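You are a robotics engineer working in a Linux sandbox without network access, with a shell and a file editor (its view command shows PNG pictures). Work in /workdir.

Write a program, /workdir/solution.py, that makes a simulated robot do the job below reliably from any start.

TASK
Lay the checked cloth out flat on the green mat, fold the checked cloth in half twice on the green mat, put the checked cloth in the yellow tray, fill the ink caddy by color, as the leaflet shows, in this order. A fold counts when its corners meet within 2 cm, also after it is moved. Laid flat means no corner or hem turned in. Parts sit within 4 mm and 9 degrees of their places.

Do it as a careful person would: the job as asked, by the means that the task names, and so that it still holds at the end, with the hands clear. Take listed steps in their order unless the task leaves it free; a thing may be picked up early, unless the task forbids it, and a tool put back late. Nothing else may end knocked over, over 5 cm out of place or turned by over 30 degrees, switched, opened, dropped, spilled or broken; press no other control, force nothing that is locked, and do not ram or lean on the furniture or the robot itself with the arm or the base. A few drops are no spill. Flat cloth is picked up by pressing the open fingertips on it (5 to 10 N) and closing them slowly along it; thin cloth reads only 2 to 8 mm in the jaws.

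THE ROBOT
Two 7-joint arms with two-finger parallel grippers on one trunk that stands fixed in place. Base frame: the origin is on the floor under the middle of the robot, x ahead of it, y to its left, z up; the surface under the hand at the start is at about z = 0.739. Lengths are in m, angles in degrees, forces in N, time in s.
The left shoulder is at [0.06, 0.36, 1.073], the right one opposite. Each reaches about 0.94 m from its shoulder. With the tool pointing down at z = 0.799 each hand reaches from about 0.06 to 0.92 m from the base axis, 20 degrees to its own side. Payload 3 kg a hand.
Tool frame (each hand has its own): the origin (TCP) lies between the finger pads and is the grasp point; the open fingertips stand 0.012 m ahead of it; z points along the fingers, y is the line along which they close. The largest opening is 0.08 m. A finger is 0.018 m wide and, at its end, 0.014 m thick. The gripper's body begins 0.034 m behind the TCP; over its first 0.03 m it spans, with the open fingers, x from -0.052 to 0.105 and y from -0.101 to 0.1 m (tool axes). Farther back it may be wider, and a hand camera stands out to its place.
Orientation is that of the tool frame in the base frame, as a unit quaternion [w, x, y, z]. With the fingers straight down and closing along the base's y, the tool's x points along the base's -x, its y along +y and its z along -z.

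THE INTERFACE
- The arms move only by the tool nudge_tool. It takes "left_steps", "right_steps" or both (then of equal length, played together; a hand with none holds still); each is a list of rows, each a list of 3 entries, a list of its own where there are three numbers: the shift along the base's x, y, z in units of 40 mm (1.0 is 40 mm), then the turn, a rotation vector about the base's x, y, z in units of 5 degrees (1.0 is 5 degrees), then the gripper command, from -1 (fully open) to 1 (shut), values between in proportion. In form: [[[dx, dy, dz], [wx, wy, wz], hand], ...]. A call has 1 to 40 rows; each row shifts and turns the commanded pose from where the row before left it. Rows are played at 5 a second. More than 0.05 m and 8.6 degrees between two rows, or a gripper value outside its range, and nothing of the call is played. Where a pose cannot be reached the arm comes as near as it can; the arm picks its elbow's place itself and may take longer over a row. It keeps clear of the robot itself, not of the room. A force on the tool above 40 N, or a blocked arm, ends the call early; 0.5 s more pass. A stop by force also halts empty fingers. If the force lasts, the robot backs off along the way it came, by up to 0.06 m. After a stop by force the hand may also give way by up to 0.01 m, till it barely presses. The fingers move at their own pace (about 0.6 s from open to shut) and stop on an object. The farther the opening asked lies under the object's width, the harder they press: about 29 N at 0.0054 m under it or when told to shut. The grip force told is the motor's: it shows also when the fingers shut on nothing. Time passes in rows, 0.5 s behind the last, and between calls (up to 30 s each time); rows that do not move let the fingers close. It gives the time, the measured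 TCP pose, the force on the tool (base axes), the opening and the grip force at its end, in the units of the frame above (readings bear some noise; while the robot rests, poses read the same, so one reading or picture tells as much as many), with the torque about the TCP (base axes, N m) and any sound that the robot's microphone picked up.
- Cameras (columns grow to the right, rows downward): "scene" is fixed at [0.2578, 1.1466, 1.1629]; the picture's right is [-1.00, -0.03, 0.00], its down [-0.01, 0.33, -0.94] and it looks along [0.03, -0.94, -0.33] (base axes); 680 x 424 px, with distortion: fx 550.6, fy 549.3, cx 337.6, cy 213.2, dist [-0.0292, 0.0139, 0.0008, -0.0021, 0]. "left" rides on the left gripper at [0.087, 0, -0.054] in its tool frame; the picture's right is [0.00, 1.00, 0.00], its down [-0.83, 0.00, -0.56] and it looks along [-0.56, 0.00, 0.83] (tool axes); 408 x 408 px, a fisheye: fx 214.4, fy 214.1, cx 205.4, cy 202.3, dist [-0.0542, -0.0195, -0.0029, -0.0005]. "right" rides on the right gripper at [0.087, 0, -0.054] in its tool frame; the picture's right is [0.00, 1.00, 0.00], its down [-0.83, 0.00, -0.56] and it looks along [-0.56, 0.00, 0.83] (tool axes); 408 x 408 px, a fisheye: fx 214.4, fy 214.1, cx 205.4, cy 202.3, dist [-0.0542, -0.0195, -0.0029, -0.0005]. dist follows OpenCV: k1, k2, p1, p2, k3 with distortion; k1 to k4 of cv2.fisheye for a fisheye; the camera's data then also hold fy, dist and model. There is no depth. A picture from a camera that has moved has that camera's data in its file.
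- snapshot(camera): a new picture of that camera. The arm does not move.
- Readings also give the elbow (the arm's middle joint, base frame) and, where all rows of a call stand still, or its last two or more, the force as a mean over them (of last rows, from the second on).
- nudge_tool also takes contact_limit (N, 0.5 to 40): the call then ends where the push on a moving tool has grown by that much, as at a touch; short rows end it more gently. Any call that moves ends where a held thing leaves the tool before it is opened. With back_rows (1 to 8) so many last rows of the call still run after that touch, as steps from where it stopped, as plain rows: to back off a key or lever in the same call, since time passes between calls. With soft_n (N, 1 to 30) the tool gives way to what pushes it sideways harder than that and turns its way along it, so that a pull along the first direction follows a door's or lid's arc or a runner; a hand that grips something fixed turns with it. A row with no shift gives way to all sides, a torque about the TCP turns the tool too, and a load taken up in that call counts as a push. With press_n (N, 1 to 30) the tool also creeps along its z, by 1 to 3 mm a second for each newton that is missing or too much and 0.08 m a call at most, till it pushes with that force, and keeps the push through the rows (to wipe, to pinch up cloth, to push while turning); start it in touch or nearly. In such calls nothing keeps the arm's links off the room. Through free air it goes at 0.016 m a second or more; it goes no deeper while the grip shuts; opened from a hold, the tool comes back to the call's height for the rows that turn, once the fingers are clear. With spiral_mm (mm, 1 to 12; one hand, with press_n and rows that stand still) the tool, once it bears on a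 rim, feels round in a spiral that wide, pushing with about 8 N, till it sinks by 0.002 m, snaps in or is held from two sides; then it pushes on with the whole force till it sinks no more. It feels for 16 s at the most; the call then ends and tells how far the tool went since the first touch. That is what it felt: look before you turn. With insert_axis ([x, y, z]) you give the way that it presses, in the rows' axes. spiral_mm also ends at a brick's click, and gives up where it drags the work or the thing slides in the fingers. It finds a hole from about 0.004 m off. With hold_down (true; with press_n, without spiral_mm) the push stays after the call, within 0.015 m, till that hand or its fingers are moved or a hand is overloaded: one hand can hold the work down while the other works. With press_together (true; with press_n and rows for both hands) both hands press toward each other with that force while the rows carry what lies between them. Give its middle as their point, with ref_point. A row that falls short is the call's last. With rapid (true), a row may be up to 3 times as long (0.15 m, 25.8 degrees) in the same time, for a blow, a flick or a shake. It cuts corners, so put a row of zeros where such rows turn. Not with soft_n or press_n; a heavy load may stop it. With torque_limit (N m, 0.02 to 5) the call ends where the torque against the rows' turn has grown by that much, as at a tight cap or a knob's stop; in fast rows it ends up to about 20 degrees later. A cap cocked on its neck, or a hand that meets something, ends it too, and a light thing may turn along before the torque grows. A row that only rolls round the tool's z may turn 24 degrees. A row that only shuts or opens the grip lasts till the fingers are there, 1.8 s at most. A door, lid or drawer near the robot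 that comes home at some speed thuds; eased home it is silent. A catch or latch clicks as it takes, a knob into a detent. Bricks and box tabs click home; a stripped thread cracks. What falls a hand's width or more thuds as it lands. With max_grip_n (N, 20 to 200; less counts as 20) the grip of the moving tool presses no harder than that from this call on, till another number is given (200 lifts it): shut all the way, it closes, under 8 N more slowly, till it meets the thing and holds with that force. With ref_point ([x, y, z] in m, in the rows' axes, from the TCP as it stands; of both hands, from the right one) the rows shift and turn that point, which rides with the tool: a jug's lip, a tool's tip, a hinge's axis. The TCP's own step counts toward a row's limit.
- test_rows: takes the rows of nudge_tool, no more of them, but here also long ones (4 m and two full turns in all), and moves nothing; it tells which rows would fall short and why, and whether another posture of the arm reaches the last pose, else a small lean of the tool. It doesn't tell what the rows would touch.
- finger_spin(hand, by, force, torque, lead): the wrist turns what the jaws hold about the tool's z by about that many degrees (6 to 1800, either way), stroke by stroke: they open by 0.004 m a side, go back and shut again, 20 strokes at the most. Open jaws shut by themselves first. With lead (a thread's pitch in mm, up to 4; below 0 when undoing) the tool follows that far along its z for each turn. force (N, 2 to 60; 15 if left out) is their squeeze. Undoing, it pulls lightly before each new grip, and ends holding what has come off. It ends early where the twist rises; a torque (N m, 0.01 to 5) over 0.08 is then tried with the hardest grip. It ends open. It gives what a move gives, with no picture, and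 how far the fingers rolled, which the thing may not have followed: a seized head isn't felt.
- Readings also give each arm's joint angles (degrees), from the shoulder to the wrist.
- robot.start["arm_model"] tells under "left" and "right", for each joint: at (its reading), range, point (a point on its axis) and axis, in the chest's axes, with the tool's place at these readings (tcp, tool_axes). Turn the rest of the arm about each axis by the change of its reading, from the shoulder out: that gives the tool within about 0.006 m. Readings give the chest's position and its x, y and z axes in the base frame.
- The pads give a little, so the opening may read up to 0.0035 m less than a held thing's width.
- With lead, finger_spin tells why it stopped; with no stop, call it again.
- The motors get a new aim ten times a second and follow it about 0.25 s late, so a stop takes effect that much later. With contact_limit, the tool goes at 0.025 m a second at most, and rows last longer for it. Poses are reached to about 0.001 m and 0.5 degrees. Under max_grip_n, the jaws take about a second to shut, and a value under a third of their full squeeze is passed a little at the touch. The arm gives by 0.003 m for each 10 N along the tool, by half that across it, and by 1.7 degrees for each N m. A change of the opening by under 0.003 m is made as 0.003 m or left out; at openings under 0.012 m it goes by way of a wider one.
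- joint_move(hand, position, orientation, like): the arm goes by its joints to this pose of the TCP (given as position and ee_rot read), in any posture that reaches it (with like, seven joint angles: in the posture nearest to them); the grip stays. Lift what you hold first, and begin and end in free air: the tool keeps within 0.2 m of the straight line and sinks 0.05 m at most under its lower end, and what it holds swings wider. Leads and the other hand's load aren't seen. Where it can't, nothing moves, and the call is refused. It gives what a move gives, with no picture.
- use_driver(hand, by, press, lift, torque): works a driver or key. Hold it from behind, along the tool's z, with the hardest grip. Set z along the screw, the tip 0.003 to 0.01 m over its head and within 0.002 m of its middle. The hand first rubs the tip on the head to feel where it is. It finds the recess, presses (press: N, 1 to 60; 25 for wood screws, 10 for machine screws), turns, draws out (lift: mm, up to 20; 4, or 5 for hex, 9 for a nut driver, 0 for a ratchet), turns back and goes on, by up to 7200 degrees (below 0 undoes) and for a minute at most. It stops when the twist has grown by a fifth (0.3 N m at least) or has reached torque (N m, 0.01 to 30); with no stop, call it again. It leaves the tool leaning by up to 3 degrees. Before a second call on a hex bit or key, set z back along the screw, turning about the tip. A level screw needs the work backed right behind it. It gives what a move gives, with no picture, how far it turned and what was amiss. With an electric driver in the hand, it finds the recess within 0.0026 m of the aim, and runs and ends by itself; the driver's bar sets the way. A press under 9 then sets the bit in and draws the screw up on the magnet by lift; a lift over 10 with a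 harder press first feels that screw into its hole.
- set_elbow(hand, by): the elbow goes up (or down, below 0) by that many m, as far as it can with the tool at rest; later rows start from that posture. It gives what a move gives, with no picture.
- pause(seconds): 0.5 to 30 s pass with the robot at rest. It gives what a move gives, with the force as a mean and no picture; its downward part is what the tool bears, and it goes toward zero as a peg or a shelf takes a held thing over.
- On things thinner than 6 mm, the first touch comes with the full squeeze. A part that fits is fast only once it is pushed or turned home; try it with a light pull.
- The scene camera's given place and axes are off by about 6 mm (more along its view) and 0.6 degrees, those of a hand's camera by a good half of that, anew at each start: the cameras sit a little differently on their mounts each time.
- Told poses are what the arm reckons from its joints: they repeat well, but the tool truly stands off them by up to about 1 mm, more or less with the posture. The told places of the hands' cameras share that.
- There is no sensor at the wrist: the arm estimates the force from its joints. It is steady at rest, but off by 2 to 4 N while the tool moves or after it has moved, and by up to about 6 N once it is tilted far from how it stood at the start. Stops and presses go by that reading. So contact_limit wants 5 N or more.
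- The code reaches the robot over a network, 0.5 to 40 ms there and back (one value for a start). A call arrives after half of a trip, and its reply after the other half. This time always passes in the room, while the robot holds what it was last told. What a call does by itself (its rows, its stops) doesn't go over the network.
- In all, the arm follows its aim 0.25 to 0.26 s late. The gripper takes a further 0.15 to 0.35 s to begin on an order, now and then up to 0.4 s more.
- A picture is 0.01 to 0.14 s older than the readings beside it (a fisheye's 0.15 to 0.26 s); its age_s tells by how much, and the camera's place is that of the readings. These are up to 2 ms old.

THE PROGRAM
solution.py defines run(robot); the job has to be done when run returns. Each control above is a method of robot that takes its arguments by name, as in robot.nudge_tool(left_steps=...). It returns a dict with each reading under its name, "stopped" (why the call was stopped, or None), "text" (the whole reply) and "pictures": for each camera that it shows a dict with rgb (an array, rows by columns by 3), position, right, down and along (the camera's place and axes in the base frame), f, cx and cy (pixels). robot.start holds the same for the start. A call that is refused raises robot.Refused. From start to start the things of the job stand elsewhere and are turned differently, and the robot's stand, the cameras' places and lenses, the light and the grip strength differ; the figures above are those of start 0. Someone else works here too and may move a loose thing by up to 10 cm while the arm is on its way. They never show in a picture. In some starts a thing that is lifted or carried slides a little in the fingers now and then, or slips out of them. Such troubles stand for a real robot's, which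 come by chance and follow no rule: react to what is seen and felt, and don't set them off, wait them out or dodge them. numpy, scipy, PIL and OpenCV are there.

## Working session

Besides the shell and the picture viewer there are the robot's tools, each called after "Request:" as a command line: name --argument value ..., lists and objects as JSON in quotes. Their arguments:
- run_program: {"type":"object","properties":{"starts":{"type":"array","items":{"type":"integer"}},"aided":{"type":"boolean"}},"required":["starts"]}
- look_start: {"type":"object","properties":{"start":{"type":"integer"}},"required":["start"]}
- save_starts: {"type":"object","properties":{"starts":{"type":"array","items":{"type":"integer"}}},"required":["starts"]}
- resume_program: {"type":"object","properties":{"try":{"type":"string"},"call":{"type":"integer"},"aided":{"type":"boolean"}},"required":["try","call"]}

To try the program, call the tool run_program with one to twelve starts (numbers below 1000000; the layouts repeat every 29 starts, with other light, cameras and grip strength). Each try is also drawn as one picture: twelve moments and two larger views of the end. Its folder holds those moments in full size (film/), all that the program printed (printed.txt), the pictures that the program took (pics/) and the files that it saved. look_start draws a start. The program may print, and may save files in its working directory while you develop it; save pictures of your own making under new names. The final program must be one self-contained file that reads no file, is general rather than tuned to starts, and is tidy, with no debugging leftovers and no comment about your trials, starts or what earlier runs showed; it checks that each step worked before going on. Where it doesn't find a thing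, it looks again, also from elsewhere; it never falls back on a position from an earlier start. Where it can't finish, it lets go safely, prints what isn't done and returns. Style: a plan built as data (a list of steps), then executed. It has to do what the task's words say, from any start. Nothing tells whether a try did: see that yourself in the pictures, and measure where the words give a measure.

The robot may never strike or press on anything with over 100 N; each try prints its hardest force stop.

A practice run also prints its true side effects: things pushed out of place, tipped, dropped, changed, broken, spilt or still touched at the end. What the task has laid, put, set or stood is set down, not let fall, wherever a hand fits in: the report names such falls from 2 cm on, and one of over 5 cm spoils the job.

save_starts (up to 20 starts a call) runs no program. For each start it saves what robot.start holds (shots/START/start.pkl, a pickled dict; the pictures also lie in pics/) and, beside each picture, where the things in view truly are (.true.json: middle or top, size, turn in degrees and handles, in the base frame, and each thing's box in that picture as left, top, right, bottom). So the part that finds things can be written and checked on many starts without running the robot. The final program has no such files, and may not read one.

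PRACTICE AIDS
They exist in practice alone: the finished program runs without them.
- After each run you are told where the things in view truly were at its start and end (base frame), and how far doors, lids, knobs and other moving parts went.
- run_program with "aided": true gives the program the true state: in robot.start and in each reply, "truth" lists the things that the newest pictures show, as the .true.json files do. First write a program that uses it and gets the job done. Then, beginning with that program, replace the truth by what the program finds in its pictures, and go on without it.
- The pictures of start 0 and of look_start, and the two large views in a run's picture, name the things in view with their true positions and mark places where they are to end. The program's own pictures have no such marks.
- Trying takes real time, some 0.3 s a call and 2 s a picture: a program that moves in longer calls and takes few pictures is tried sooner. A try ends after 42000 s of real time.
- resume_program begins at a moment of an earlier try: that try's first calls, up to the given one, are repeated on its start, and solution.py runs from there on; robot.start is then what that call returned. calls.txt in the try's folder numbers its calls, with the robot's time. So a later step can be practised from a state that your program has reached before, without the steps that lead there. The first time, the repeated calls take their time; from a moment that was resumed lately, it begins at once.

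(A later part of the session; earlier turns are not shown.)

View /workdir/runs/181_start432/film.png

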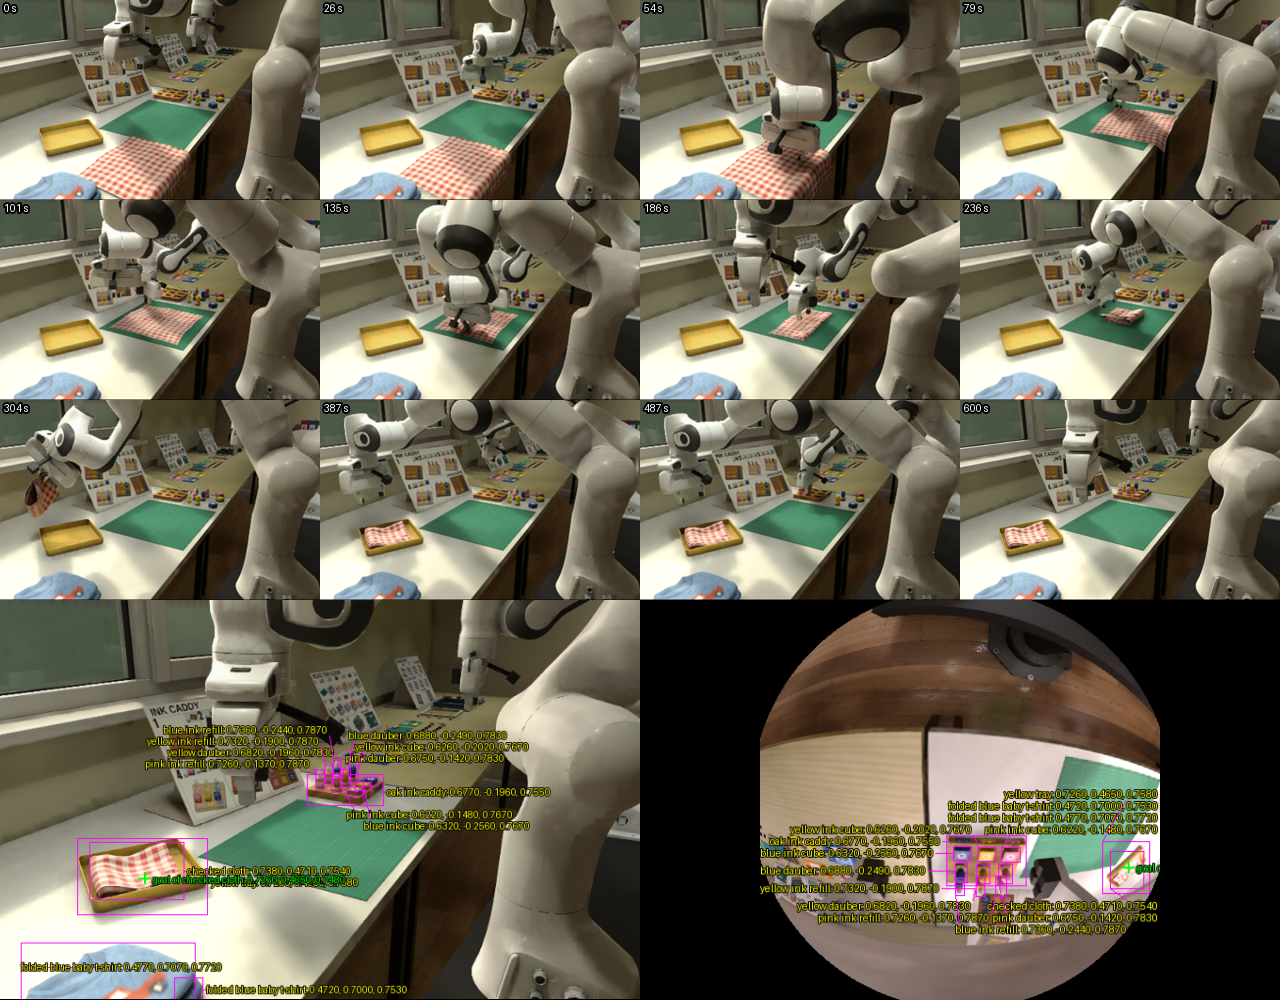

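```bash
cd /workdir && cmp solution.py final_181.py.txt && echo same && wc -l solution.py src/*.py && ls tools exp | head -150 && cat tools/fin2.py && cat tools/build.sh
```

```text
same
  2200 solution.py
    34 src/00_head.py
   173 src/10_geometry.py
    76 src/20_camera.py
   144 src/30_arms.py
   259 src/40_table.py
   120 src/50_sight.py
   214 src/60_cloth.py
   289 src/66_steps.py
   331 src/70_parts.py
   502 src/80_caddy.py
    58 src/90_plan.py
  4400 total
exp:
60_cloth_0104.txt
base0.py
cal_0.pkl
cal_1.pkl
cal_10.pkl
cal_102.pkl
cal_107.pkl
cal_11.pkl
cal_116.pkl
cal_117.pkl
cal_118.pkl
cal_119.pkl
cal_12.pkl
cal_120.pkl
cal_121.pkl
cal_123.pkl
cal_124.pkl
cal_125.pkl
cal_126.pkl
cal_127.pkl
cal_128.pkl
cal_13.pkl
cal_130.pkl
cal_14.pkl
cal_15.pkl
cal_16.pkl
cal_17.pkl
cal_18.pkl
cal_19.pkl
cal_2.pkl
cal_20.pkl
cal_203.pkl
cal_204.pkl
cal_205.pkl
cal_206.pkl
cal_207.pkl
cal_208.pkl
cal_21.pkl
cal_210.pkl
cal_211.pkl
cal_212.pkl
cal_213.pkl
cal_214.pkl
cal_215.pkl
cal_216.pkl
cal_217.pkl
cal_218.pkl
cal_219.pkl
cal_22.pkl
cal_220.pkl
cal_221.pkl
cal_222.pkl
cal_223.pkl
cal_224.pkl
cal_225.pkl
cal_226.pkl
cal_227.pkl
cal_228.pkl
cal_229.pkl
cal_23.pkl
cal_230.pkl
cal_231.pkl
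cal_232.pkl
cal_233.pkl
cal_234.pkl
cal_235.pkl
cal_237.pkl
cal_238.pkl
cal_239.pkl
cal_24.pkl
cal_240.pkl
cal_241.pkl
cal_242.pkl
cal_243.pkl
cal_244.pkl
cal_245.pkl
cal_246.pkl
cal_248.pkl
cal_25.pkl
cal_250.pkl
cal_251.pkl
cal_253.pkl
cal_254.pkl
cal_255.pkl
cal_256.pkl
cal_257.pkl
cal_258.pkl
cal_259.pkl
cal_26.pkl
cal_260.pkl
cal_261.pkl
cal_262.pkl
cal_263.pkl
cal_264.pkl
cal_266.pkl
cal_268.pkl
cal_269.pkl
cal_27.pkl
cal_270.pkl
cal_271.pkl
cal_272.pkl
cal_273.pkl
cal_274.pkl
cal_28.pkl
cal_285.pkl
cal_29.pkl
cal_3.pkl
cal_30.pkl
cal_301.pkl
cal_302.pkl
cal_303.pkl
cal_304.pkl
cal_306.pkl
cal_307.pkl
cal_308.pkl
cal_309.pkl
cal_31.pkl
cal_311.pkl
cal_312.pkl
cal_313.pkl
cal_315.pkl
cal_316.pkl
cal_318.pkl
cal_32.pkl
cal_33.pkl
cal_4.pkl
cal_400.pkl
cal_401.pkl
cal_402.pkl
cal_403.pkl
cal_406.pkl
cal_407.pkl
cal_408.pkl
cal_411.pkl
cal_414.pkl
cal_415.pkl
cal_417.pkl
cal_418.pkl
cal_420.pkl
cal_423.pkl
cal_44.pkl
cal_49.pkl
cal_5.pkl
cal_51.pkl
cal_53.pkl
cal_6.pkl
cal_62.pkl
cal_7.pkl
cal_73.pkl
import re
D={
424:(-105,[[0.659,0.247,0.749],[0.655,0.251,0.756],[0.657,0.241,0.756],[0.664,0.25,0.751]]),
425:(-88,[[0.579,0.353,0.753],[0.579,0.358,0.76],[0.581,0.351,0.757],[0.584,0.357,0.755]]),
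427:(-79,[[0.754,0.271,0.743],[0.743,0.276,0.749],[0.746,0.271,0.748],[0.757,0.276,0.746]]),
428:(-96,[[0.784,0.264,0.75],[0.782,0.266,0.756],[0.784,0.261,0.755],[0.791,0.267,0.751]]),
429:(-112,[[0.718,0.306,0.744],[0.721,0.311,0.752],[0.724,0.305,0.751],[0.731,0.303,0.746]]),
430:(-67,[[0.702,0.43,0.74],[0.699,0.426,0.746],[0.706,0.423,0.746],[0.707,0.434,0.741]]),
431:(-96,[[0.604,0.413,0.748],[0.605,0.42,0.754],[0.606,0.415,0.754],[0.611,0.42,0.75]]),
432:(-116,[[0.643,0.443,0.749],[0.641,0.443,0.756],[0.644,0.437,0.755],[0.654,0.443,0.75]]),
434:(-117,[[0.796,0.315,0.744],[0.795,0.322,0.751],[0.792,0.317,0.75],[0.801,0.317,0.746]]),
435:(-79,[[0.54,0.411,0.749],[0.526,0.41,0.755],[0.53,0.406,0.755],[0.538,0.408,0.753]]),
}
exec(open('/workdir/tools/fin.py').read().replace('\nD={','\nD0={'))
#!/bin/bash
# build.sh [extra files appended]
cd /workdir; cat src/*.py "$@" > solution.py; cat src/*.py > tools/sol.py
if [ $# -gt 0 ]; then echo 'run = quiet(run)' >> solution.py; fi
python3 -m py_compile solution.py
```

Request:
run_program --starts '[436]'

```text
start 436: the program ran to its end; ended at 966 s after 657 calls; force stops 0; side effects: none; picture: runs/182_start436/film.png
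truly, at the start (base frame, m): checked cloth middle [0.368, 0.483, 0.728], its own corners [[0.255, 0.632, 0.669], [0.271, 0.331, 0.674], [0.52, 0.344, 0.736], [0.498, 0.645, 0.734]], 88% lying open; green mat top [0.493, 0.154, 0.735], turned -87.0 degrees; yellow tray top [0.636, 0.489, 0.737], turned -98.0 degrees; pink ink cube middle [0.346, -0.169, 0.744], turned 147.0 degrees; pink dauber middle [0.404, -0.158, 0.759], turned 121.0 degrees; pink ink refill middle [0.467, -0.12, 0.763], turned -83.0 degrees; yellow ink cube middle [0.329, -0.251, 0.744], turned -7.0 degrees; yellow dauber middle [0.39, -0.102, 0.759], turned -155.0 degrees; yellow ink refill middle [0.459, -0.168, 0.763], turned -171.0 degrees; blue ink cube middle [0.455, -0.219, 0.744], turned 49.0 degrees; blue dauber middle [0.397, -0.262, 0.759], turned -72.0 degrees; blue ink refill middle [0.464, -0.279, 0.763], turned -136.0 degrees; oak ink caddy middle [0.605, -0.166, 0.744], turned -87.0 degrees; yellow tray middle [0.636, 0.489, 0.747], turned -98.0 degrees; ink caddy leaflet middle [0.83, 0.009, 0.866], turned -85.0 degrees; folded blue baby t-shirt middle [0.462, 0.747, 0.762]
truly, at the end (base frame, m): checked cloth middle [0.638, 0.493, 0.748], its own corners [[0.564, 0.426, 0.738], [0.562, 0.435, 0.747], [0.566, 0.431, 0.746], [0.575, 0.427, 0.74]], 24% lying open; green mat top [0.493, 0.154, 0.735], turned -87.0 degrees; yellow tray top [0.636, 0.489, 0.737], turned -98.0 degrees; pink ink cube middle [0.552, -0.115, 0.757], turned -178.0 degrees; pink dauber middle [0.607, -0.113, 0.772], turned 38.0 degrees; pink ink refill middle [0.655, -0.11, 0.776], turned -136.0 degrees; yellow ink cube middle [0.554, -0.168, 0.757], turned -178.0 degrees; yellow dauber middle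 [0.609, -0.167, 0.772], turned -109.0 degrees; yellow ink refill middle [0.658, -0.164, 0.776], turned -115.0 degrees; blue ink cube middle [0.557, -0.223, 0.757], turned 92.0 degrees; blue dauber middle [0.612, -0.22, 0.772], turned -72.0 degrees; blue ink refill middle [0.66, -0.218, 0.776], turned 179.0 degrees; folded blue baby t-shirt middle [0.462, 0.747, 0.762]; folded blue baby t-shirt middle [0.457, 0.741, 0.743]; oak ink caddy middle [0.605, -0.166, 0.744], turned -87.0 degrees; yellow tray middle [0.636, 0.489, 0.747], turned -98.0 degrees
Done: find the mat and the table's edge
Done: lay the cloth out flat on the mat
Done: fold the cloth in half
Done: fold the cloth in half again
Done: put the cloth in the tray
Trouble: the pink refill is not in the fingers as it should be
Trouble: the yellow refill slipped from the fingers
Trouble: the yellow refill slipped from the fingers
Trouble: the pink dauber is not in the fingers as it should be
Done: fill the ink caddy by colour
Done: take the hands clear
```

```bash
cd /workdir && cat src/00_head.py src/60_cloth.py src/66_steps.py src/90_plan.py
```

```text
"""Lay out, fold twice and stow the checked cloth, then fill the ink caddy by colour.

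Lengths are in metres and angles in degrees, in the robot's base frame.
"""
from collections.abc import Callable
from contextlib import suppress
from dataclasses import dataclass, replace
from functools import cache
from itertools import product

import cv2
import numpy as np
from scipy import ndimage
from scipy.optimize import least_squares, minimize
from scipy.spatial import cKDTree
from scipy.spatial.transform import Rotation

HANDS = ("left", "right")
OTHER = {"left": "right", "right": "left"}
SIDE = {"left": 1.0, "right": -1.0}
UP = np.array([0.0, 0.0, 1.0])
ROUGH_TABLE_Z = 0.739
FULL_OPENING = 0.08
FINGERTIP = 0.013
FINGER_WIDTH = 0.018
FINGER_THICKNESS = 0.014
CAMERA = np.array([0.087, 0.0, -0.054])
BODY_CORNERS = np.array(list(product((-0.052, 0.105), (-0.101, 0.101), (-0.034, -0.1))))


class Trouble(Exception):
    """Something did not go as it should."""


# ---------------------------------------------------------------- handling the cloth

HOME = np.array([0.0, 0.03])
PLEAT_WIDTH = 0.044
PLEAT_LEAD = {"left": -0.0025, "right": 0.001}
OVERHANG = 0.02
CORNER_OVERHANG = 0.027
RELEASE_HEIGHT = {1: 0.023, 2: 0.027}
RELEASE_TILTS = (-34, -26, -18, -10, -2)
TRAY_WAY = np.array([(-0.056, 0.012), (-0.04, 0.055), (0.005, 0.12), (0.085, 0.165)])
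DIPS = ((30, 0.028), (25, 0.026), (22, 0.023), (19, 0.02), (17, 0.017), (14, 0.013))


@dataclass
class Hold:
    """How a hand takes an end of the folded cloth: turned by yaw and leant against that end's frame."""
    hand: str
    yaw: float
    lean: float

    def pose(self, frame, along, z, tilt, opening=0.0):
        """The fingers swung ahead by tilt, with the lower one's tip at a point of the frame's first axis."""
        ahead, r = at(frame.axes[0], 0), facing(frame.yaw + self.yaw, self.lean)
        swing = turn(np.cross(ahead, UP), tilt)
        offset = ahead * np.sign(tilt) * opening / 2 - r.apply(UP) * FINGERTIP
        return Pose(at(frame.world([along, 0.0]), z) + swing.apply(offset), swing * r)


class Fingers:
    """What the fingers do to cloth: pinch, pat, slide and let go."""
    HOVER = 0.028

    def __init__(self, table):
        self.table, self.arms = table, table.arms

    def hover(self, poses, opening, clearance=0.09):
        self.table.travel({hand: pose.raised(self.HOVER) for hand, pose in poses.items()}, opening, clearance)

    def land(self, poses):
        for hand in poses:
            self.arms.swing_elbow_out(hand)
        self.arms.move({hand: pose.raised(0.009) for hand, pose in poses.items()}, 0.05)
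        for hand, pose in poses.items():
            if not self.arms.touch_down(hand, pose.raised(-0.012)):
                raise Trouble("the fingers met no surface")

    def pinch(self, poses, width):
        """Presses the open fingers on the cloth and closes them along it."""
        self.land(poses)
        for _ in range(4):
            openings = np.linspace(width, 0.0, int(width / 0.0039) + 2).repeat(2)
            if not self.arms.play({hand: [(Pose(self.arms.pose(hand).p, pose.r), opening) for opening in openings]
                                   for hand, pose in poses.items()}, press_n=8):
                break
            width = max(self.arms.opening(hand) for hand in poses)
        self.arms.move({hand: self.arms.pose(hand).raised(0.01) for hand in poses}, 0.05, opening=0.0)

    def holding(self, hands, layers=1):
        return all(self.arms.opening(hand) >= 0.8 * layers * CLOTH_THICKNESS for hand in hands)

    def carry(self, paths):
        """Takes the held cloth along a list of poses for each hand."""
        while self.arms.play({hand: [(pose, 0.0) for pose in path] for hand, path in paths.items()}):
            hand, path = next(iter(paths.items()))
            reached = int(np.argmin([self.arms.pose(hand).gap(pose)[0] for pose in path]))
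            if not self.holding(paths) or reached == len(path) - 1:
                break
            paths = {hand: path[reached + 1:] for hand, path in paths.items()}
        if not self.holding(paths):
            raise Trouble("the cloth slipped from the fingers")

    def draw(self, goals, speed=0.1):
        self.arms.move(goals, speed, within=0.008)
        if not self.holding(goals):
            raise Trouble("the cloth slipped from the fingers")

    def let_go(self, hands, ahead):
        """Opens the fingers a little, towards the side that the held fold is to fall on."""
        self.arms.play({hand: [(self.arms.pose(hand).shifted(at(ahead, 0) * (opening / 2 - 0.004)), opening)
                               for opening in (0.012, 0.018, 0.024, 0.03)] for hand in hands})
        self.arms.lift(hands, 0.05)

    def pat(self, spots, yaw, layers):
        """Presses the cloth flat at each of the spots."""
        floor, opening = self.table.mat_z, 0.02
        hand, rs = self.table.stance(spots, [yaw])
        self.table.make_room(hand, min(spots, key=lambda xy: SIDE[hand] * xy[1]))
        poses = [on_tips(xy, floor + layers * CLOTH_THICKNESS - 0.001, r) for xy, r in zip(spots, rs)]
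        self.hover({hand: poses[0]}, opening)
        track = []
        for last, pose in zip(poses[:1] + poses, poses):
            shares = np.linspace(0, 1, int(np.ceil(np.max(np.divide(last.gap(pose), [0.04, 7])))) + 1)[1:]
            track += [last.towards(pose, share).raised(self.HOVER) for share in shares]
            track += [pose.raised(height) for height in (0.024, 0.014, 0.005, 0.0, 0.0, 0.0, 0.016, self.HOVER)]
        self.arms.play({hand: [(pose, opening) for pose in track]})

    def drag(self, legs, opening, force, stride=0.012):
        """Takes the pressing fingers level from one pose to another. Tells why they stopped, if they did."""
        distance, angle = np.max([start.gap(goal) for start, goal in legs.values()], 0)
        shares = np.r_[0, np.linspace(0, 1, int(max(distance / stride, angle / 3, 3)) + 1)]
        return self.arms.play({
            hand: [(start.towards(goal, share).raised(self.arms.pose(hand).p[2] - start.p[2]), opening)
                   for share in shares] for hand, (start, goal) in legs.items()}, press_n=force)

    def slide(self, ways, opening=0.012, force=8, squeeze=0.0):
        """Presses the fingertips on the cloth at the first of their poses, and slides it along through the others.

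        A squeeze raises a low wave between the fingers.
        """
        starts = {hand: way[0] for hand, way in ways.items()}
        self.hover(starts, opening)
        self.land(starts)
        for leg in range(max(map(len, ways.values())) - 1):
            if self.drag({hand: way[leg:leg + 2] for hand, way in ways.items()}, opening - squeeze, force):
                break
        self.arms.lift(ways, self.HOVER)

    def comb(self, frame):
        """Turns crumpled cloth a quarter round and slides it half over the table's edge and back.

        The edge turns out what is tucked under on that side. The fingers stay on the cloth until it is back.
        """
        table, arms, mat, lead = self.table, self.arms, self.table.mat, 0.2 * frame.size[1]
        start = frame.world([0.0, lead])
        home, brink = mat.world([HOME + [lead, 0.0], [table.edge + lead, HOME[1]]])
        hand = min(HANDS, key=lambda hand: abs(arms.distance(hand, home) - 0.6))
        if arms.distance(hand, brink) < 0.35:
            raise Trouble("neither arm has room to open out the cloth at the table's edge")
        yaw = 90 + 90 * SIDE[hand]
        r = table.leaning(hand, [home, brink], mat.yaw + yaw)
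        grip = {hand: on_tips(start, table.mat_z + 0.004, table.leaning(hand, [start], frame.yaw + yaw + 90))}
        table.make_room(hand, min(home, start, key=lambda xy: SIDE[hand] * xy[1]))
        self.hover(grip, 0.06)
        self.land(grip)
        for goal in (home, brink, home):
            for stride in (0.008, 0.003, 0.003, 0.003):
                now = arms.pose(hand)
                leg = on_tips(now.tip, table.mat_z, now.r), on_tips(goal, table.mat_z, r)
                if not self.drag({hand: leg}, 0.06, 6, stride):
                    break
        arms.lift([hand], 0.05)

    def turn_about(self, start, goal, yaws, force):
        """Slides folded cloth from one frame to another, with the open fingers pressed on its middle."""
        table, swing = self.table, wrap(goal.yaw - start.yaw)

        def way(hand, yaw):
            r = table.leaning(hand, [start.centre], yaw - swing)
            return [on_tips(start.centre, table.mat_z, r), on_tips(goal.centre, table.mat_z, turn(UP, swing) * r)]

        def ease(option):
            hand, poses = option
            roll = self.arms.twist(hand, poses[1]) - self.arms.twist(hand, poses[0])
            return min(self.arms.reserve(hand, *poses), 0.1) - poses[0].r.apply(UP)[2] - (abs(roll - swing) > 180)

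        hand, poses = max(((hand, way(hand, goal.yaw + yaw)) for yaw, hand in product(yaws, HANDS)), key=ease)
        table.make_room(hand, min(start.centre, goal.centre, key=lambda xy: SIDE[hand] * xy[1]))
        self.slide({hand: poses}, 0.07, force)

    def take_overhang(self, hold, end, depth, layers):
        """Reaches under the end that stands out over the table's edge, turns it up and takes it that deep by its faces.

        Gives how much of the cloth stands in the jaws: the more, the lower they dipped and the thicker it reads.
        """
        table, arms, hand = self.table, self.arms, hold.hand
        edge = table.edge - table.mat.local(end.centre)[0]
        table.make_room(hand, end.centre)
        table.travel({hand: hold.pose(end, -0.006, table.z + 0.05, 20, FULL_OPENING)}, FULL_OPENING)
        for tilt, dip in DIPS:
            way = [hold.pose(end, along, table.z + height, tilt, FULL_OPENING) for along, height in (
                (-0.006, 0.02), (-0.006, -dip), (min(dip * np.tan(np.radians(tilt)) - 0.002, edge - 0.004), -dip),
                (edge - 0.004, 0.002), (depth, 0.012))]
            if arms.can_reach(hand, [pose.raised(-0.005) for pose in way]):
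                break
        for pose in way:
            arms.move({hand: pose}, 0.05)
        arms.play({hand: [(hold.pose(end, depth, table.z + 0.012, tilt, opening), opening)
                          for opening in np.r_[np.linspace(0.07, 0, 8), 0, 0, 0]]})
        if not self.holding([hand], layers):
            raise Trouble("the fingers did not catch all layers of the cloth")
        return dip + np.interp(arms.opening(hand) / (layers * CLOTH_THICKNESS), (1.1, 1.35), (0.006, 0.0135))

    def lay_over(self, lays, layers):
        """Carries each held end over in an arc to its goal and tilt, lets go at rest and draws the fingers off it."""
        arms, z = self.arms, self.table.mat_z + RELEASE_HEIGHT[layers]
        ends = {hold.hand: hold.pose(goal, 0.0, z, tilt) for hold, goal, tilt in lays}
        self.carry({hand: [arms.pose(hand).towards(end, share).raised(0.09 * np.sin(np.pi * share))
                           for share in np.sin(np.linspace(0.1, np.pi / 2, 28)) ** 2] for hand, end in ends.items()})
        arms.play({hand: [(end, 0.012)] * 4 for hand, end in ends.items()})
        arms.play({hold.hand: [(hold.pose(goal, opening, z, tilt, opening), opening)
                               for opening in np.linspace(0.012, 0.06, 11).repeat(2)] for hold, goal, tilt in lays})
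        arms.lift([hold.hand for hold, _, _ in lays], 0.05)

    def put_down(self, hand):
        """Brings the held cloth down on the mat: the higher it hangs, the farther from the table's edge."""
        table, pose = self.table, self.arms.pose(hand)
        height = pose.p[2] - table.mat_z
        spot = table.mat.world(np.clip(table.mat.local(pose.p), [min(height - 0.23, 0.0), -0.1], 0.1))
        table.make_room(hand, spot)
        for level in (height, min(height, 0.03)):
            goal = self.arms.within_reach(hand, Pose(at(spot, table.mat_z + level), pose.r))
            self.arms.move({hand: goal}, 0.08, within=0.02)

    def release(self):
        """Lays down whatever cloth the fingers hold, and lifts them clear."""
        arms = self.arms
        shut = sorted((hand for hand in HANDS if not arms.asked_opening[hand]), key=arms.opening)
        for hand in shut:
            if hand == shut[-1] and self.holding([hand]):
                self.put_down(hand)
            arms.set_opening([hand], FULL_OPENING)
        for hand in HANDS:
            if arms.pose(hand).p[2] < self.table.z + 0.1:
                arms.lift([hand], 0.1)


class Cloth:
    """The steps of the job that concern the cloth."""
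    SPOTS = ((-0.07, 0.34), (-0.05, 0.0), (-0.07, 0.55), (-0.07, -0.25))
    TRAY_SPOTS = ((0.15, 0.34), (0.05, 0.42), (0.22, 0.48), (0.1, 0.2))

    def __init__(self, table):
        self.table, self.arms, self.fingers = table, table.arms, Fingers(table)
        self.middle = self.folded = self.tray = None
        self.laundry_edge = -np.inf
        self.creased = False

    def look(self, spots, height=0.22, thickness=0.002, hand=None):
        hand = hand or self.table.nearer_hand(np.mean(spots, 0))
        return Sight(self.table, [self.table.look_at(hand, xy, height, self.table.mat.yaw) for xy in spots], thickness)

    def find(self):
        """Looks for the loose cloth where it should be or is likely to be, until it is seen from right above."""
        mat = self.table.mat
        for spot in ([] if self.middle is None else [self.middle]) + list(mat.world(self.SPOTS)):
            with suppress(Trouble):
                for _ in range(3):
                    sight = self.look([spot + 0.02 * mat.axes[0]], 0.3)
                    self.middle = sight.middle
                    if np.linalg.norm(sight.middle - spot) < 0.07:
                        return sight
                    spot = sight.middle
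        raise Trouble("the cloth is not to be seen")

    def look_at_mat(self):
        return self.look(self.table.mat.world(HOME + [[-0.04, 0.0], [0.06, 0.0]]), 0.27)

    def lies_on_mat(self, sight, size, slack, corner_gap):
        """Whether the cloth lies on the mat as a full rectangle of about that size."""
        return (np.abs(np.sort(sight.rect.size) - size).max() < slack and sight.corner_gaps().max() < corner_gap
                and self.table.mat.inset(sight.outline).min() > 0)

    def is_flat(self):
        """Cloth that has been crumpled keeps its creases, and lies a little smaller for them."""
        shrinkage = 0.007 * self.creased
        return self.lies_on_mat(self.look_at_mat(), CLOTH_SIDE - shrinkage, 0.01 + shrinkage, 0.015)

    def is_halved(self):
        return self.lies_on_mat(self.look_at_folded(), [CLOTH_SIDE / 2, CLOTH_SIDE - 0.007], 0.011, 0.0095)

    def is_quartered(self):
        return self.lies_on_mat(self.look_at_folded(), CLOTH_SIDE / 2, 0.014, 0.019)

    def is_stowed(self):
        self.find_tray()
        sight = self.look([self.tray.centre], 0.22, 0.008)
        return self.tray.inset(sight.outline).min() > -0.01 and sight.rect.size.max() < CLOTH_SIDE / 2 + 0.03
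< truncated lines 302-329 >
....5, -0.5]) * CLOTH_SIDE - [0.06, 0.0]
        bend = np.array([min(start[0], goal[0] - 0.05), min(start[1], goal[1] + 0.03)])
        spots = mat.world([*np.linspace(start, bend, 4), goal])
        skews = max(wrap(hem.yaw - mat.yaw), 0) * np.array([1.0, 0.7, 0.4, 0.1, 0.1])
        for count in range(len(spots), 1, -1):
            hand, rs = table.stance(spots[:count], [mat.yaw + 90])
            if all(r.apply(UP)[2] < -0.98 for r in rs):
                break
        table.make_room(hand, min(spots[:count], key=lambda xy: SIDE[hand] * xy[1]))
        self.fingers.slide({hand: [on_tips(xy, table.mat_z, turn(UP, skew) * r)
                                   for xy, skew, r in zip(spots, skews, rs)]})
        self.middle = spots[count - 1] + np.array([-0.12, 0.15]) @ mat.axes

    def square_up(self, end=FAR, reach=CLOTH_SIDE / 2 + 0.002, depth=0.025):
        """Draws the spread cloth taut by the corners at one end, until that hem lies so far from the mat's middle."""
        table, mat, sight, ways = self.table, self.table.mat, self.look_at_mat(), {}
        hem = sight.hem(end)
        for hand, corner in zip(HANDS, sight.hem_corners(end)):
            inward = np.array([-depth * end, -0.03 * SIDE[hand]])
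            start = corner + inward @ hem.axes
            goal = mat.world(HOME + inward + [reach * end, SIDE[hand] * (CLOTH_SIDE / 2 + 0.002)])
            yaws = (35, 60, 90) if end == FAR else (90,)
            _, (r, _) = table.stance([goal, start], [mat.yaw - SIDE[hand] * yaw for yaw in yaws], [hand])
            ways[hand] = [on_tips(start, table.mat_z, turn(UP, hem.yaw - mat.yaw) * r), on_tips(goal, table.mat_z, r)]
        table.travel({hand: way[0].shifted([0, 0.05 * SIDE[hand], 0.12]) for hand, way in ways.items()})
        self.fingers.slide(ways)

    def check_free(self, sight):
        """Raises Trouble where the laundry that the cloth leant on has come along with it."""
        if len(sight.at_laundry):
            edge = self.table.mat.local(sight.at_laundry)[:, 1].max()
            self.laundry_edge = max(edge, self.laundry_edge)
            if edge < self.laundry_edge - 0.05:
                raise Trouble("the cloth is caught in the laundry")

    def open_out(self, sight):
        """Combs the crumpled cloth over the table's edge side by side, and draws out the pleats between."""
        self.middle, self.creased = self.table.mat.world(HOME), True
        for _ in range(8):
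            self.fingers.comb(replace(sight.rect, centre=sight.middle))
            sight = self.look_at_mat()
            if sight.area > 0.68 * CLOTH_SIDE ** 2 and np.ptp(sight.hem_corners(FAR)[:, 1]) > 0.22:
                self.square_up()
                sight = self.look_at_mat()
            if sight.area > 0.88 * CLOTH_SIDE ** 2 and sight.corner_gaps().max() < 0.025:
                return self.square_up(NEAR, CLOTH_SIDE / 2 + 0.02)
        raise Trouble("the cloth does not open out")

    def bring_onto_mat(self):
        mat = self.table.mat
        for _ in range(6):
            sight = self.find()
            self.check_free(sight)
            corner = sight.corners()[3]
            if self.creased or sight.area < 0.5 * CLOTH_SIDE ** 2:
                return self.open_out(sight)
            if mat.inset(corner) < 0.012:
                self.push_over_step(sight)
            elif mat.local(corner)[1] > HOME[1] - CLOTH_SIDE / 2 + 0.02:
                self.draw_onto_mat(sight)
            else:
                return
        raise Trouble("the cloth does not come onto the mat")

    def lay_flat(self):
        self.bring_onto_mat()
        self.square_up()

    def fold_once(self):
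        """Creased cloth does not hang straight: it is folded by its corners, if both arms have room to take them."""
        lane = self.table.mat.shifted([self.table.edge - OVERHANG, HOME[1]])
        room = min(self.arms.distance(hand, lane.world([0.0, 0.12 * SIDE[hand]])) for hand in HANDS)
        if self.creased and room > 0.37:
            self.fold_by_corners(lane)
        else:
            self.fold_by_middle()

    def fold_by_corners(self, lane):
        """Slides the near hem out over the table's edge, takes its two corners there and lays them on the far ones."""
        table, fingers, z, lays = self.table, self.fingers, self.table.mat_z + RELEASE_HEIGHT[1], []
        self.folded = Rect(lane.world([0.75 * CLOTH_SIDE, 0.0]), np.array([1.0, 0.5]) * CLOTH_SIDE, lane.yaw + 90)
        self.square_up(NEAR, OVERHANG - table.edge, 0.06)
        for hand, corner in zip(HANDS, lane.local(self.look_at_mat().hem_corners(FAR))):
            hold = Hold(hand, -90 * SIDE[hand], 0)
            bite = fingers.take_overhang(hold, lane.shifted([0.0, 0.122 * SIDE[hand]]), OVERHANG + 0.001, 1)
            goal = lane.shifted(corner + [0.011 - bite, -0.024 * SIDE[hand]])
            tilt = max(RELEASE_TILTS,
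                       key=lambda tilt: min(self.arms.reserve(hand, hold.pose(goal, 0.06, z, tilt, 0.06)), 0.01))
            lays.append((hold, goal, tilt))
        fingers.lay_over(lays, 1)
        fingers.pat(lane.world([[CLOTH_SIDE / 2 + 0.008, y] for y in np.linspace(0.12, -0.12, 4)]), lane.yaw, 2)

    def fold_by_middle(self):
        """Lifts the cloth by its middle line, so that the halves hang together, and lays it down trailing."""
        table, fingers, mat = self.table, self.fingers, self.table.mat
        piece = self.look_at_mat().rect
        lane = Rect(mat.world(HOME + [np.clip(0.565 - mat.centre[0], -0.015, 0.065), 0.0]), MAT_SIZE, mat.yaw)
        self.folded = Rect(lane.world([-0.03, 0.0]), np.array([1.0, 0.5]) * CLOTH_SIDE, lane.yaw + 90)
        aside = {hand: 0.086 * SIDE[hand] for hand in HANDS}
        upright = {hand: table.leaning(hand, lane.world([[x, aside[hand]] for x in (-0.1, 0.1)]),
                                       lane.yaw - 90 * SIDE[hand], 10.0) for hand in HANDS}

        def pose(hand, frame, along, height):
            return on_tips(frame.world([along, aside[hand]]), table.mat_z + height,
                           turn(UP, frame.yaw - lane.yaw) * upright[hand])

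        table.travel({hand: pose(hand, piece, 0, 0.13).shifted([0, 0.06 * SIDE[hand], 0]) for hand in HANDS},
                     PLEAT_WIDTH)
        halfway = {hand: Sight(table, [self.arms.picture(hand)]).halfway(piece, aside[hand]) for hand in HANDS}
        grips = {hand: pose(hand, piece, halfway[hand] + PLEAT_LEAD[hand], 0) for hand in HANDS}
        fingers.hover(grips, PLEAT_WIDTH)
        fingers.pinch(grips, PLEAT_WIDTH)
        fingers.draw({hand: pose(hand, piece, 0.02, 0.08) for hand in HANDS})
        fingers.draw({hand: pose(hand, lane, 0.11, 0.16) for hand in HANDS})
        fingers.carry({hand: [pose(hand, lane, along, np.interp(along, [-0.08, 0.04, 0.12], [0.008, 0.115, 0.138]))
                              for along in np.linspace(0.1, -0.1, 23)] for hand in HANDS})
        fingers.let_go(HANDS, -lane.axes[0])
        fingers.pat(lane.world([[-0.108, y] for y in np.linspace(0.12, -0.12, 4)]), lane.yaw, 2)

    def choose_hold(self, goals):
        """The easiest way to take an end at the table's edge: the hold, the lane and the tilt at its goals.

        Goals gives, for a hold and the end's frame, the poses to be reached under each tilt, the best tilt first.
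        """
        table, options = self.table, []
        for hand, yaw, lean, lane in product(HANDS, (90, -90), (0, -12), np.linspace(-0.09, 0.09, 7)):
            hold, end = Hold(hand, yaw, lean), table.mat.shifted([table.edge - OVERHANG, lane])
            takes = [hold.pose(end, 0.0, table.z + height, 30, FULL_OPENING) for height in (-0.03, 0.1)]
            for rank, (tilt, poses) in enumerate(goals(hold, end).items()):
                reserve = self.arms.reserve(hand, *takes, *poses)
                strain = (200 * max(0.015 - reserve, 0) - 3 * min(reserve, 0.04) + 0.5 * rank - 0.04 * lean
                          + 2 * abs(lane) + abs(self.arms.twist(hand, takes[0])) / 2000
                          + (yaw > 0 and lane < -0.06))
                options.append((strain, hold, lane, tilt))
        return min(options, key=lambda option: option[0])[1:]

    def over_edge(self, sight, end, overhang, lane, yaws):
        """Slides the cloth so that a frame on its end stands out over the table's edge; gives that frame anew."""
        table = self.table
        outline, middle, swing = end.local(sight.outline), end.local(sight.middle), self.folded.yaw - end.yaw
        goal = table.mat.shifted([table.edge - overhang, lane])
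        for force in (5, 7, 9):
            self.fingers.turn_about(end.shifted(middle), goal.shifted(middle), yaws, force)
            self.folded = Rect(goal.world(middle), self.folded.size, goal.yaw + swing)
            sight = self.look([goal.world(middle + [0.02, 0.0])], 0.24, 0.004)
            end = sight.follow(goal.shifted(middle), goal.world(outline[outline[:, 0] > 0.05])).shifted(-middle)
            if abs(goal.local(end.centre)[0]) < 0.005 and abs(wrap(end.yaw - goal.yaw)) < 5:
                return end
        raise Trouble("the cloth does not slide to the table's edge")

    def fold_again(self):
        """Turns the strip's right end to the table's edge, takes it there and lays it on the other end."""
        z, aside = self.table.mat_z + RELEASE_HEIGHT[2], -0.005
        hold, lane, tilt = self.choose_hold(lambda hold, end: {
            tilt: [hold.pose(end, CLOTH_SIDE + 0.02, z, tilt, 0.04)] for tilt in RELEASE_TILTS})
        sight = self.look_at_folded()
        hind, middle = sight.extent(self.folded, aside)[0], np.mean(sight.extent(self.folded, -0.055))
        end = self.over_edge(sight, self.folded.shifted([hind, aside]), OVERHANG, lane, (90, -90))
        bite = self.fingers.take_overhang(hold, end, OVERHANG + 0.001, 2)
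        self.fingers.lay_over([(hold, end.shifted([2 * (middle - hind) - bite + 0.005, -0.002]), tilt)], 2)
        self.folded = Rect(end.world([0.75 * CLOTH_SIDE, -aside]), np.full(2, CLOTH_SIDE / 2), end.yaw)

    def find_tray(self):
        """Looks for the tray where it was last or is likely to be, and then once more from right above it."""
        table = self.table
        for spot in ([self.tray.centre] if self.tray else []) + list(table.mat.world(self.TRAY_SPOTS)):
            hand = table.nearer_hand(spot)
            tray = tray_in(table, table.look_at(hand, spot, 0.24 if self.tray else 0.3, table.mat.yaw))
            if tray and (not self.tray or np.linalg.norm(tray.centre - spot) > 0.02):
                tray = tray_in(table, table.look_at(hand, tray.centre, 0.22, table.mat.yaw))
            if tray:
                self.tray = tray.seen_along(table.mat.yaw)
                return
        raise Trouble("the tray is not to be seen")

    def into_tray(self, hold):
        """The way along the tray's diagonal on which the hanging packet comes to lie in it."""
        diagonal = Rect(self.tray.centre, self.tray.size, self.tray.yaw + 45)
        return [hold.pose(diagonal, along, self.table.z + TRAY_FLOOR + np.interp(along, *TRAY_WAY.T),
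                          np.interp(along, [-0.06, -0.02], [20, 40]))
                for along in np.linspace(TRAY_WAY[-1, 0], TRAY_WAY[0, 0], 18)]

    def stow(self):
        """Turns the packet's loose corners to the table's edge, takes it there and lays it trailing into the tray."""
        table, fingers, arms = self.table, self.fingers, self.arms
        floor = table.z + TRAY_FLOOR
        self.find_tray()
        hold, lane, tilt = self.choose_hold(lambda hold, end: {20: self.into_tray(hold)[::17]})
        sight = self.look_at_folded()
        corner = Rect(self.folded.corners()[3], self.folded.size, self.folded.yaw + 135)
        end = self.over_edge(sight, corner, CORNER_OVERHANG, lane, (90, -90, 0, 180))
        fingers.take_overhang(hold, end, CORNER_OVERHANG + 0.006, 4)
        hand = hold.hand
        for along, height in ((0.03, 0.07), (0.06, 0.14), (0.13, 0.22)):
            fingers.draw({hand: hold.pose(end, along, floor + height, 40)})
        for _ in range(3):
            fingers.draw({hand: self.into_tray(hold)[0].raised(0.06)})
            tray = tray_in(table, arms.picture(hand))
            if not tray or np.linalg.norm(tray.centre - self.tray.centre) < 0.015:
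                break
            self.tray = tray.seen_along(self.tray.yaw)
        fingers.draw({hand: self.into_tray(hold)[0]})
        fingers.carry({hand: self.into_tray(hold)})
        diagonal = Rect(self.tray.centre, self.tray.size, self.tray.yaw + 45)
        along, z = TRAY_WAY[0, 0], floor + TRAY_WAY[0, 1]
        arms.play({hand: [(hold.pose(diagonal, along - 0.7 * opening, z + 0.3 * opening, tilt, opening), opening)
                          for opening in np.linspace(0.012, 0.036, 6)]})
        arms.lift([hand], 0.05)



# ---------------------------------------------------------------- the plan

@dataclass
class Step:
    """A step of the job: its goal, how it is done and checked, and how the hands let go if it fails."""
    goal: str
    act: Callable
    holds: Callable
    attempts: int
    let_go: Callable = lambda: None
    spoils_last: bool = False


def make_plan(robot):
    table = Table(Arms(robot))
    cloth, filler = Cloth(table), Filler(table)
    release = cloth.fingers.release
    return [
        Step("find the mat and the table's edge", table.survey, lambda: table.edge is not None, 3),
        Step("lay the cloth out flat on the mat", cloth.lay_flat, cloth.is_flat, 4, release),
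        Step("fold the cloth in half", cloth.fold_once, cloth.is_halved, 5, release, spoils_last=True),
        Step("fold the cloth in half again", cloth.fold_again, cloth.is_quartered, 4, release, spoils_last=True),
        Step("put the cloth in the tray", cloth.stow, cloth.is_stowed, 3, release, spoils_last=True),
        Step("fill the ink caddy by colour", filler.fill, filler.caddy.is_filled, 14, filler.release),
        Step("take the hands clear", table.withdraw, table.hands_clear, 2),
    ]


def execute(plan, troubles):
    """Does the steps in order; after a failure it goes on from the last result that holds. Gives the steps left."""
    def attempt(action):
        try:
            return action()
        except troubles as trouble:
            print(f"Trouble: {trouble}")

    done = 0
    while done < len(plan) and plan[done].attempts:
        step = plan[done]
        step.attempts -= 1
        attempt(step.act)
        attempt(step.let_go)
        if attempt(step.holds):
            print(f"Done: {step.goal}")
            done += 1
        else:
            while plan[done].spoils_last and not attempt(plan[done - 1].holds):
                done -= 1
    return plan[done:]


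def run(robot):
    *job, retreat = make_plan(robot)
    troubles = (Trouble, robot.Refused)
    for step in execute(job, troubles) + execute([retreat], troubles):
        print(f"Not done: {step.goal}")
```

View /workdir/runs/182_start436/film.png

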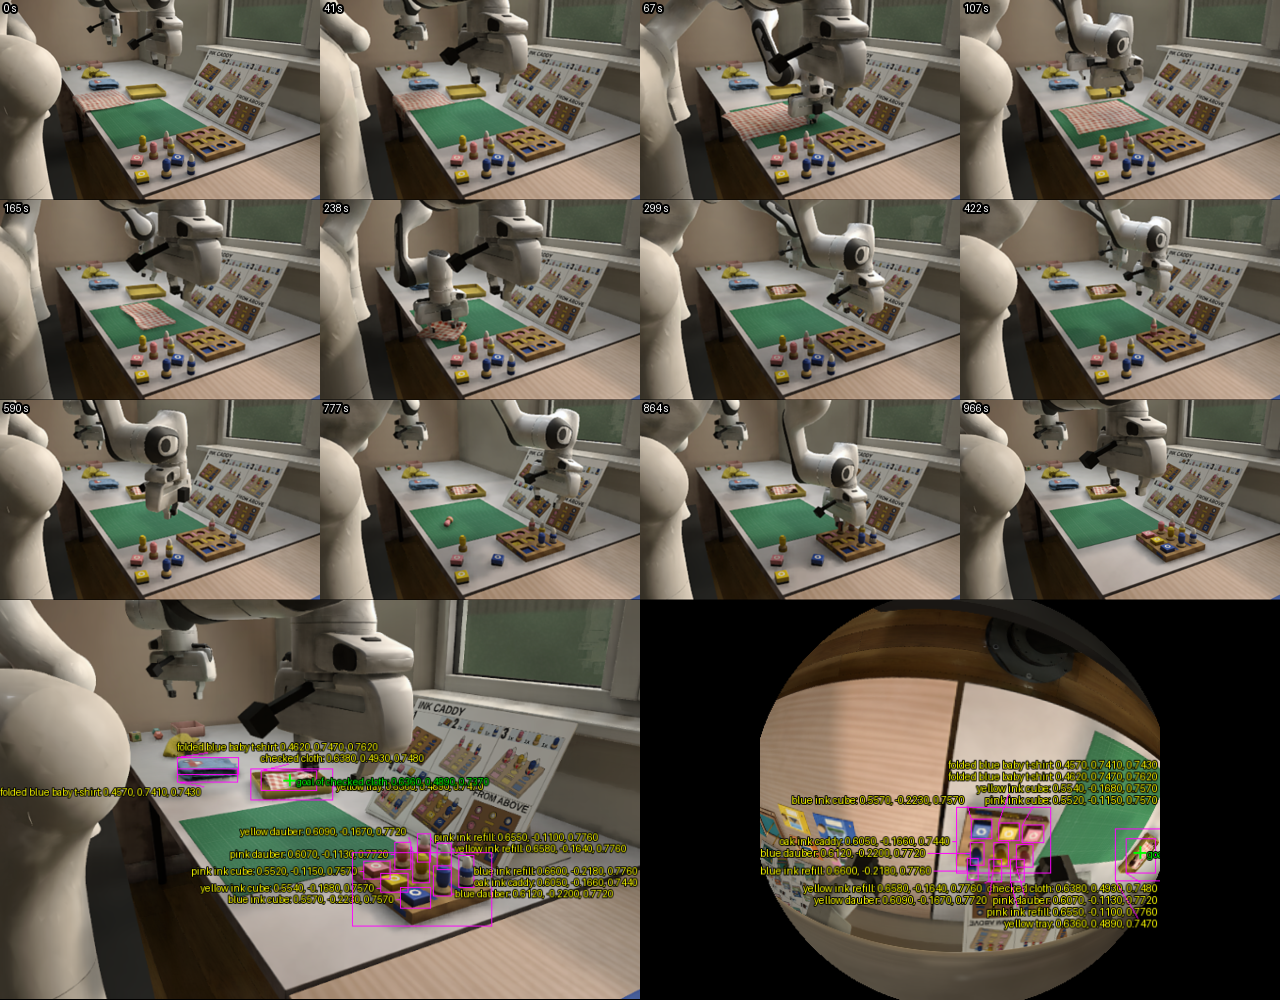

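```bash
cd /workdir && sed -i 's/^435:(\(.*\)$/435:(\1\n436:(-98,[[0.564,0.426,0.738],[0.562,0.435,0.747],[0.566,0.431,0.746],[0.575,0.427,0.74]]),/' tools/fin2.py && python3 tools/fin2.py; cat tools/fin.py | tail -20
```

```text
424 c0 [-4. -4. -2.] c2 [ -4. -11.   5.] c1 [-9. -1.  5.] worst (2, 3) 12.4
425 c0 [-5. -4. -2.] c2 [-3. -6.  2.] c1 [-5.  1.  5.] worst (0, 1) 8.6
427 c0 [-4. -4. -3.] c2 [-12.  -3.   2.] c1 [-14.   3.   3.] worst (1, 3) 14.3
428 c0 [-7. -4. -1.] c2 [-6. -7.  4.] c1 [-9. -2.  5.] worst (1, 3) 10.3
429 c0 [-13.  -2.  -2.] c2 [-7. -1.  5.] c1 [-12.   4.   6.] worst (1, 3) 14.1
430 c0 [-6. -2. -1.] c2 [ -5. -10.   5.] c1 [-10.  -4.   5.] worst (1, 3) 12.4
431 c0 [-6. -8. -2.] c2 [-4. -5.  4.] c1 [-6. -1.  4.] worst (0, 3) 10.1
432 c0 [-10.  -5.  -1.] c2 [ -6. -10.   5.] c1 [-12.  -6.   6.] worst (1, 3) 14.3
434 c0 [-4. -4. -2.] c2 [-8. -4.  4.] c1 [-8.  2.  5.] worst (0, 1) 9.9
435 c0 [ 3.  3. -4.] c2 [-8. -0.  2.] c1 [-11.   4.   2.] worst (0, 1) 15.3
436 c0 [-11.  -3.  -2.] c2 [-9.  3.  6.] c1 [-14.   6.   7.] worst (1, 3) 16.8
[[ -6.1  -3.3  -2. ]
 [-10.    0.5   4.8]
 [ -6.8  -4.9   4. ]
 [  0.    0.    0. ]]
[[4.  2.4 0.9]
 [2.9 3.5 1.3]
 [2.4 4.1 1.3]
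 [0.  0.  0. ]]
411:(-105,[[0.595,0.256,0.745],[0.589,0.248,0.752],[0.591,0.243,0.75],[0.601,0.254,0.747]]),
413:(-95,[[0.807,0.234,0.746],[0.806,0.242,0.752],[0.807,0.233,0.75],[0.817,0.237,0.748]]),
414:(-98,[[0.56,0.361,0.749],[0.564,0.362,0.754],[0.567,0.351,0.753],[0.568,0.362,0.751]]),
415:(-92,[[0.596,0.412,0.753],[0.602,0.421,0.762],[0.603,0.415,0.761],[0.604,0.415,0.756]]),
416:(-95,[[0.572,0.433,0.753],[0.582,0.435,0.759],[0.583,0.432,0.757],[0.581,0.437,0.755]]),
417:(-95,[[0.628,0.366,0.737],[0.638,0.383,0.743],[0.635,0.385,0.742],[0.64,0.37,0.739]]),
418:(-125,[[0.643,0.418,0.749],[0.656,0.429,0.753],[0.655,0.424,0.753],[0.655,0.415,0.751]]),
419:(-108,[[0.747,0.282,0.754],[0.742,0.284,0.764],[0.743,0.28,0.764],[0.752,0.286,0.758]]),
420:(-87,[[0.603,0.328,0.741],[0.598,0.333,0.747],[0.603,0.328,0.747],[0.613,0.332,0.743]]),
421:(-95,[[0.753,0.171,0.76],[0.757,0.174,0.761],[0.746,0.198,0.758],[0.745,0.208,0.757]]),
422:(-100,[[0.711,0.307,0.75],[0.712,0.314,0.758],[0.717,0.307,0.757],[0.723,0.308,0.752]]),
423:(-98,[[0.596,0.485,0.742],[0.601,0.497,0.754],[0.615,0.483,0.753],[0.607,0.491,0.745]]),
}
A=[]
for s,(y,C) in D.items():
    C=np.array(C)*1000;a=np.radians(y+90);R=np.array([[np.cos(a),np.sin(a),0],[-np.sin(a),np.cos(a),0],[0,0,1]])
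    L=(C-C[3])@R.T;d={p:np.linalg.norm(C[p[0]]-C[p[1]]) for p in itertools.combinations(range(4),2)}
    w=max(d,key=d.get);print(s,'c0',L[0].round(),'c2',L[2].round(),'c1',L[1].round(),'worst',w,round(d[w],1))
    if s not in(410,421):A.append(L)
A=np.array(A);print(A.mean(0).round(1));print(A.std(0).round(1))
```

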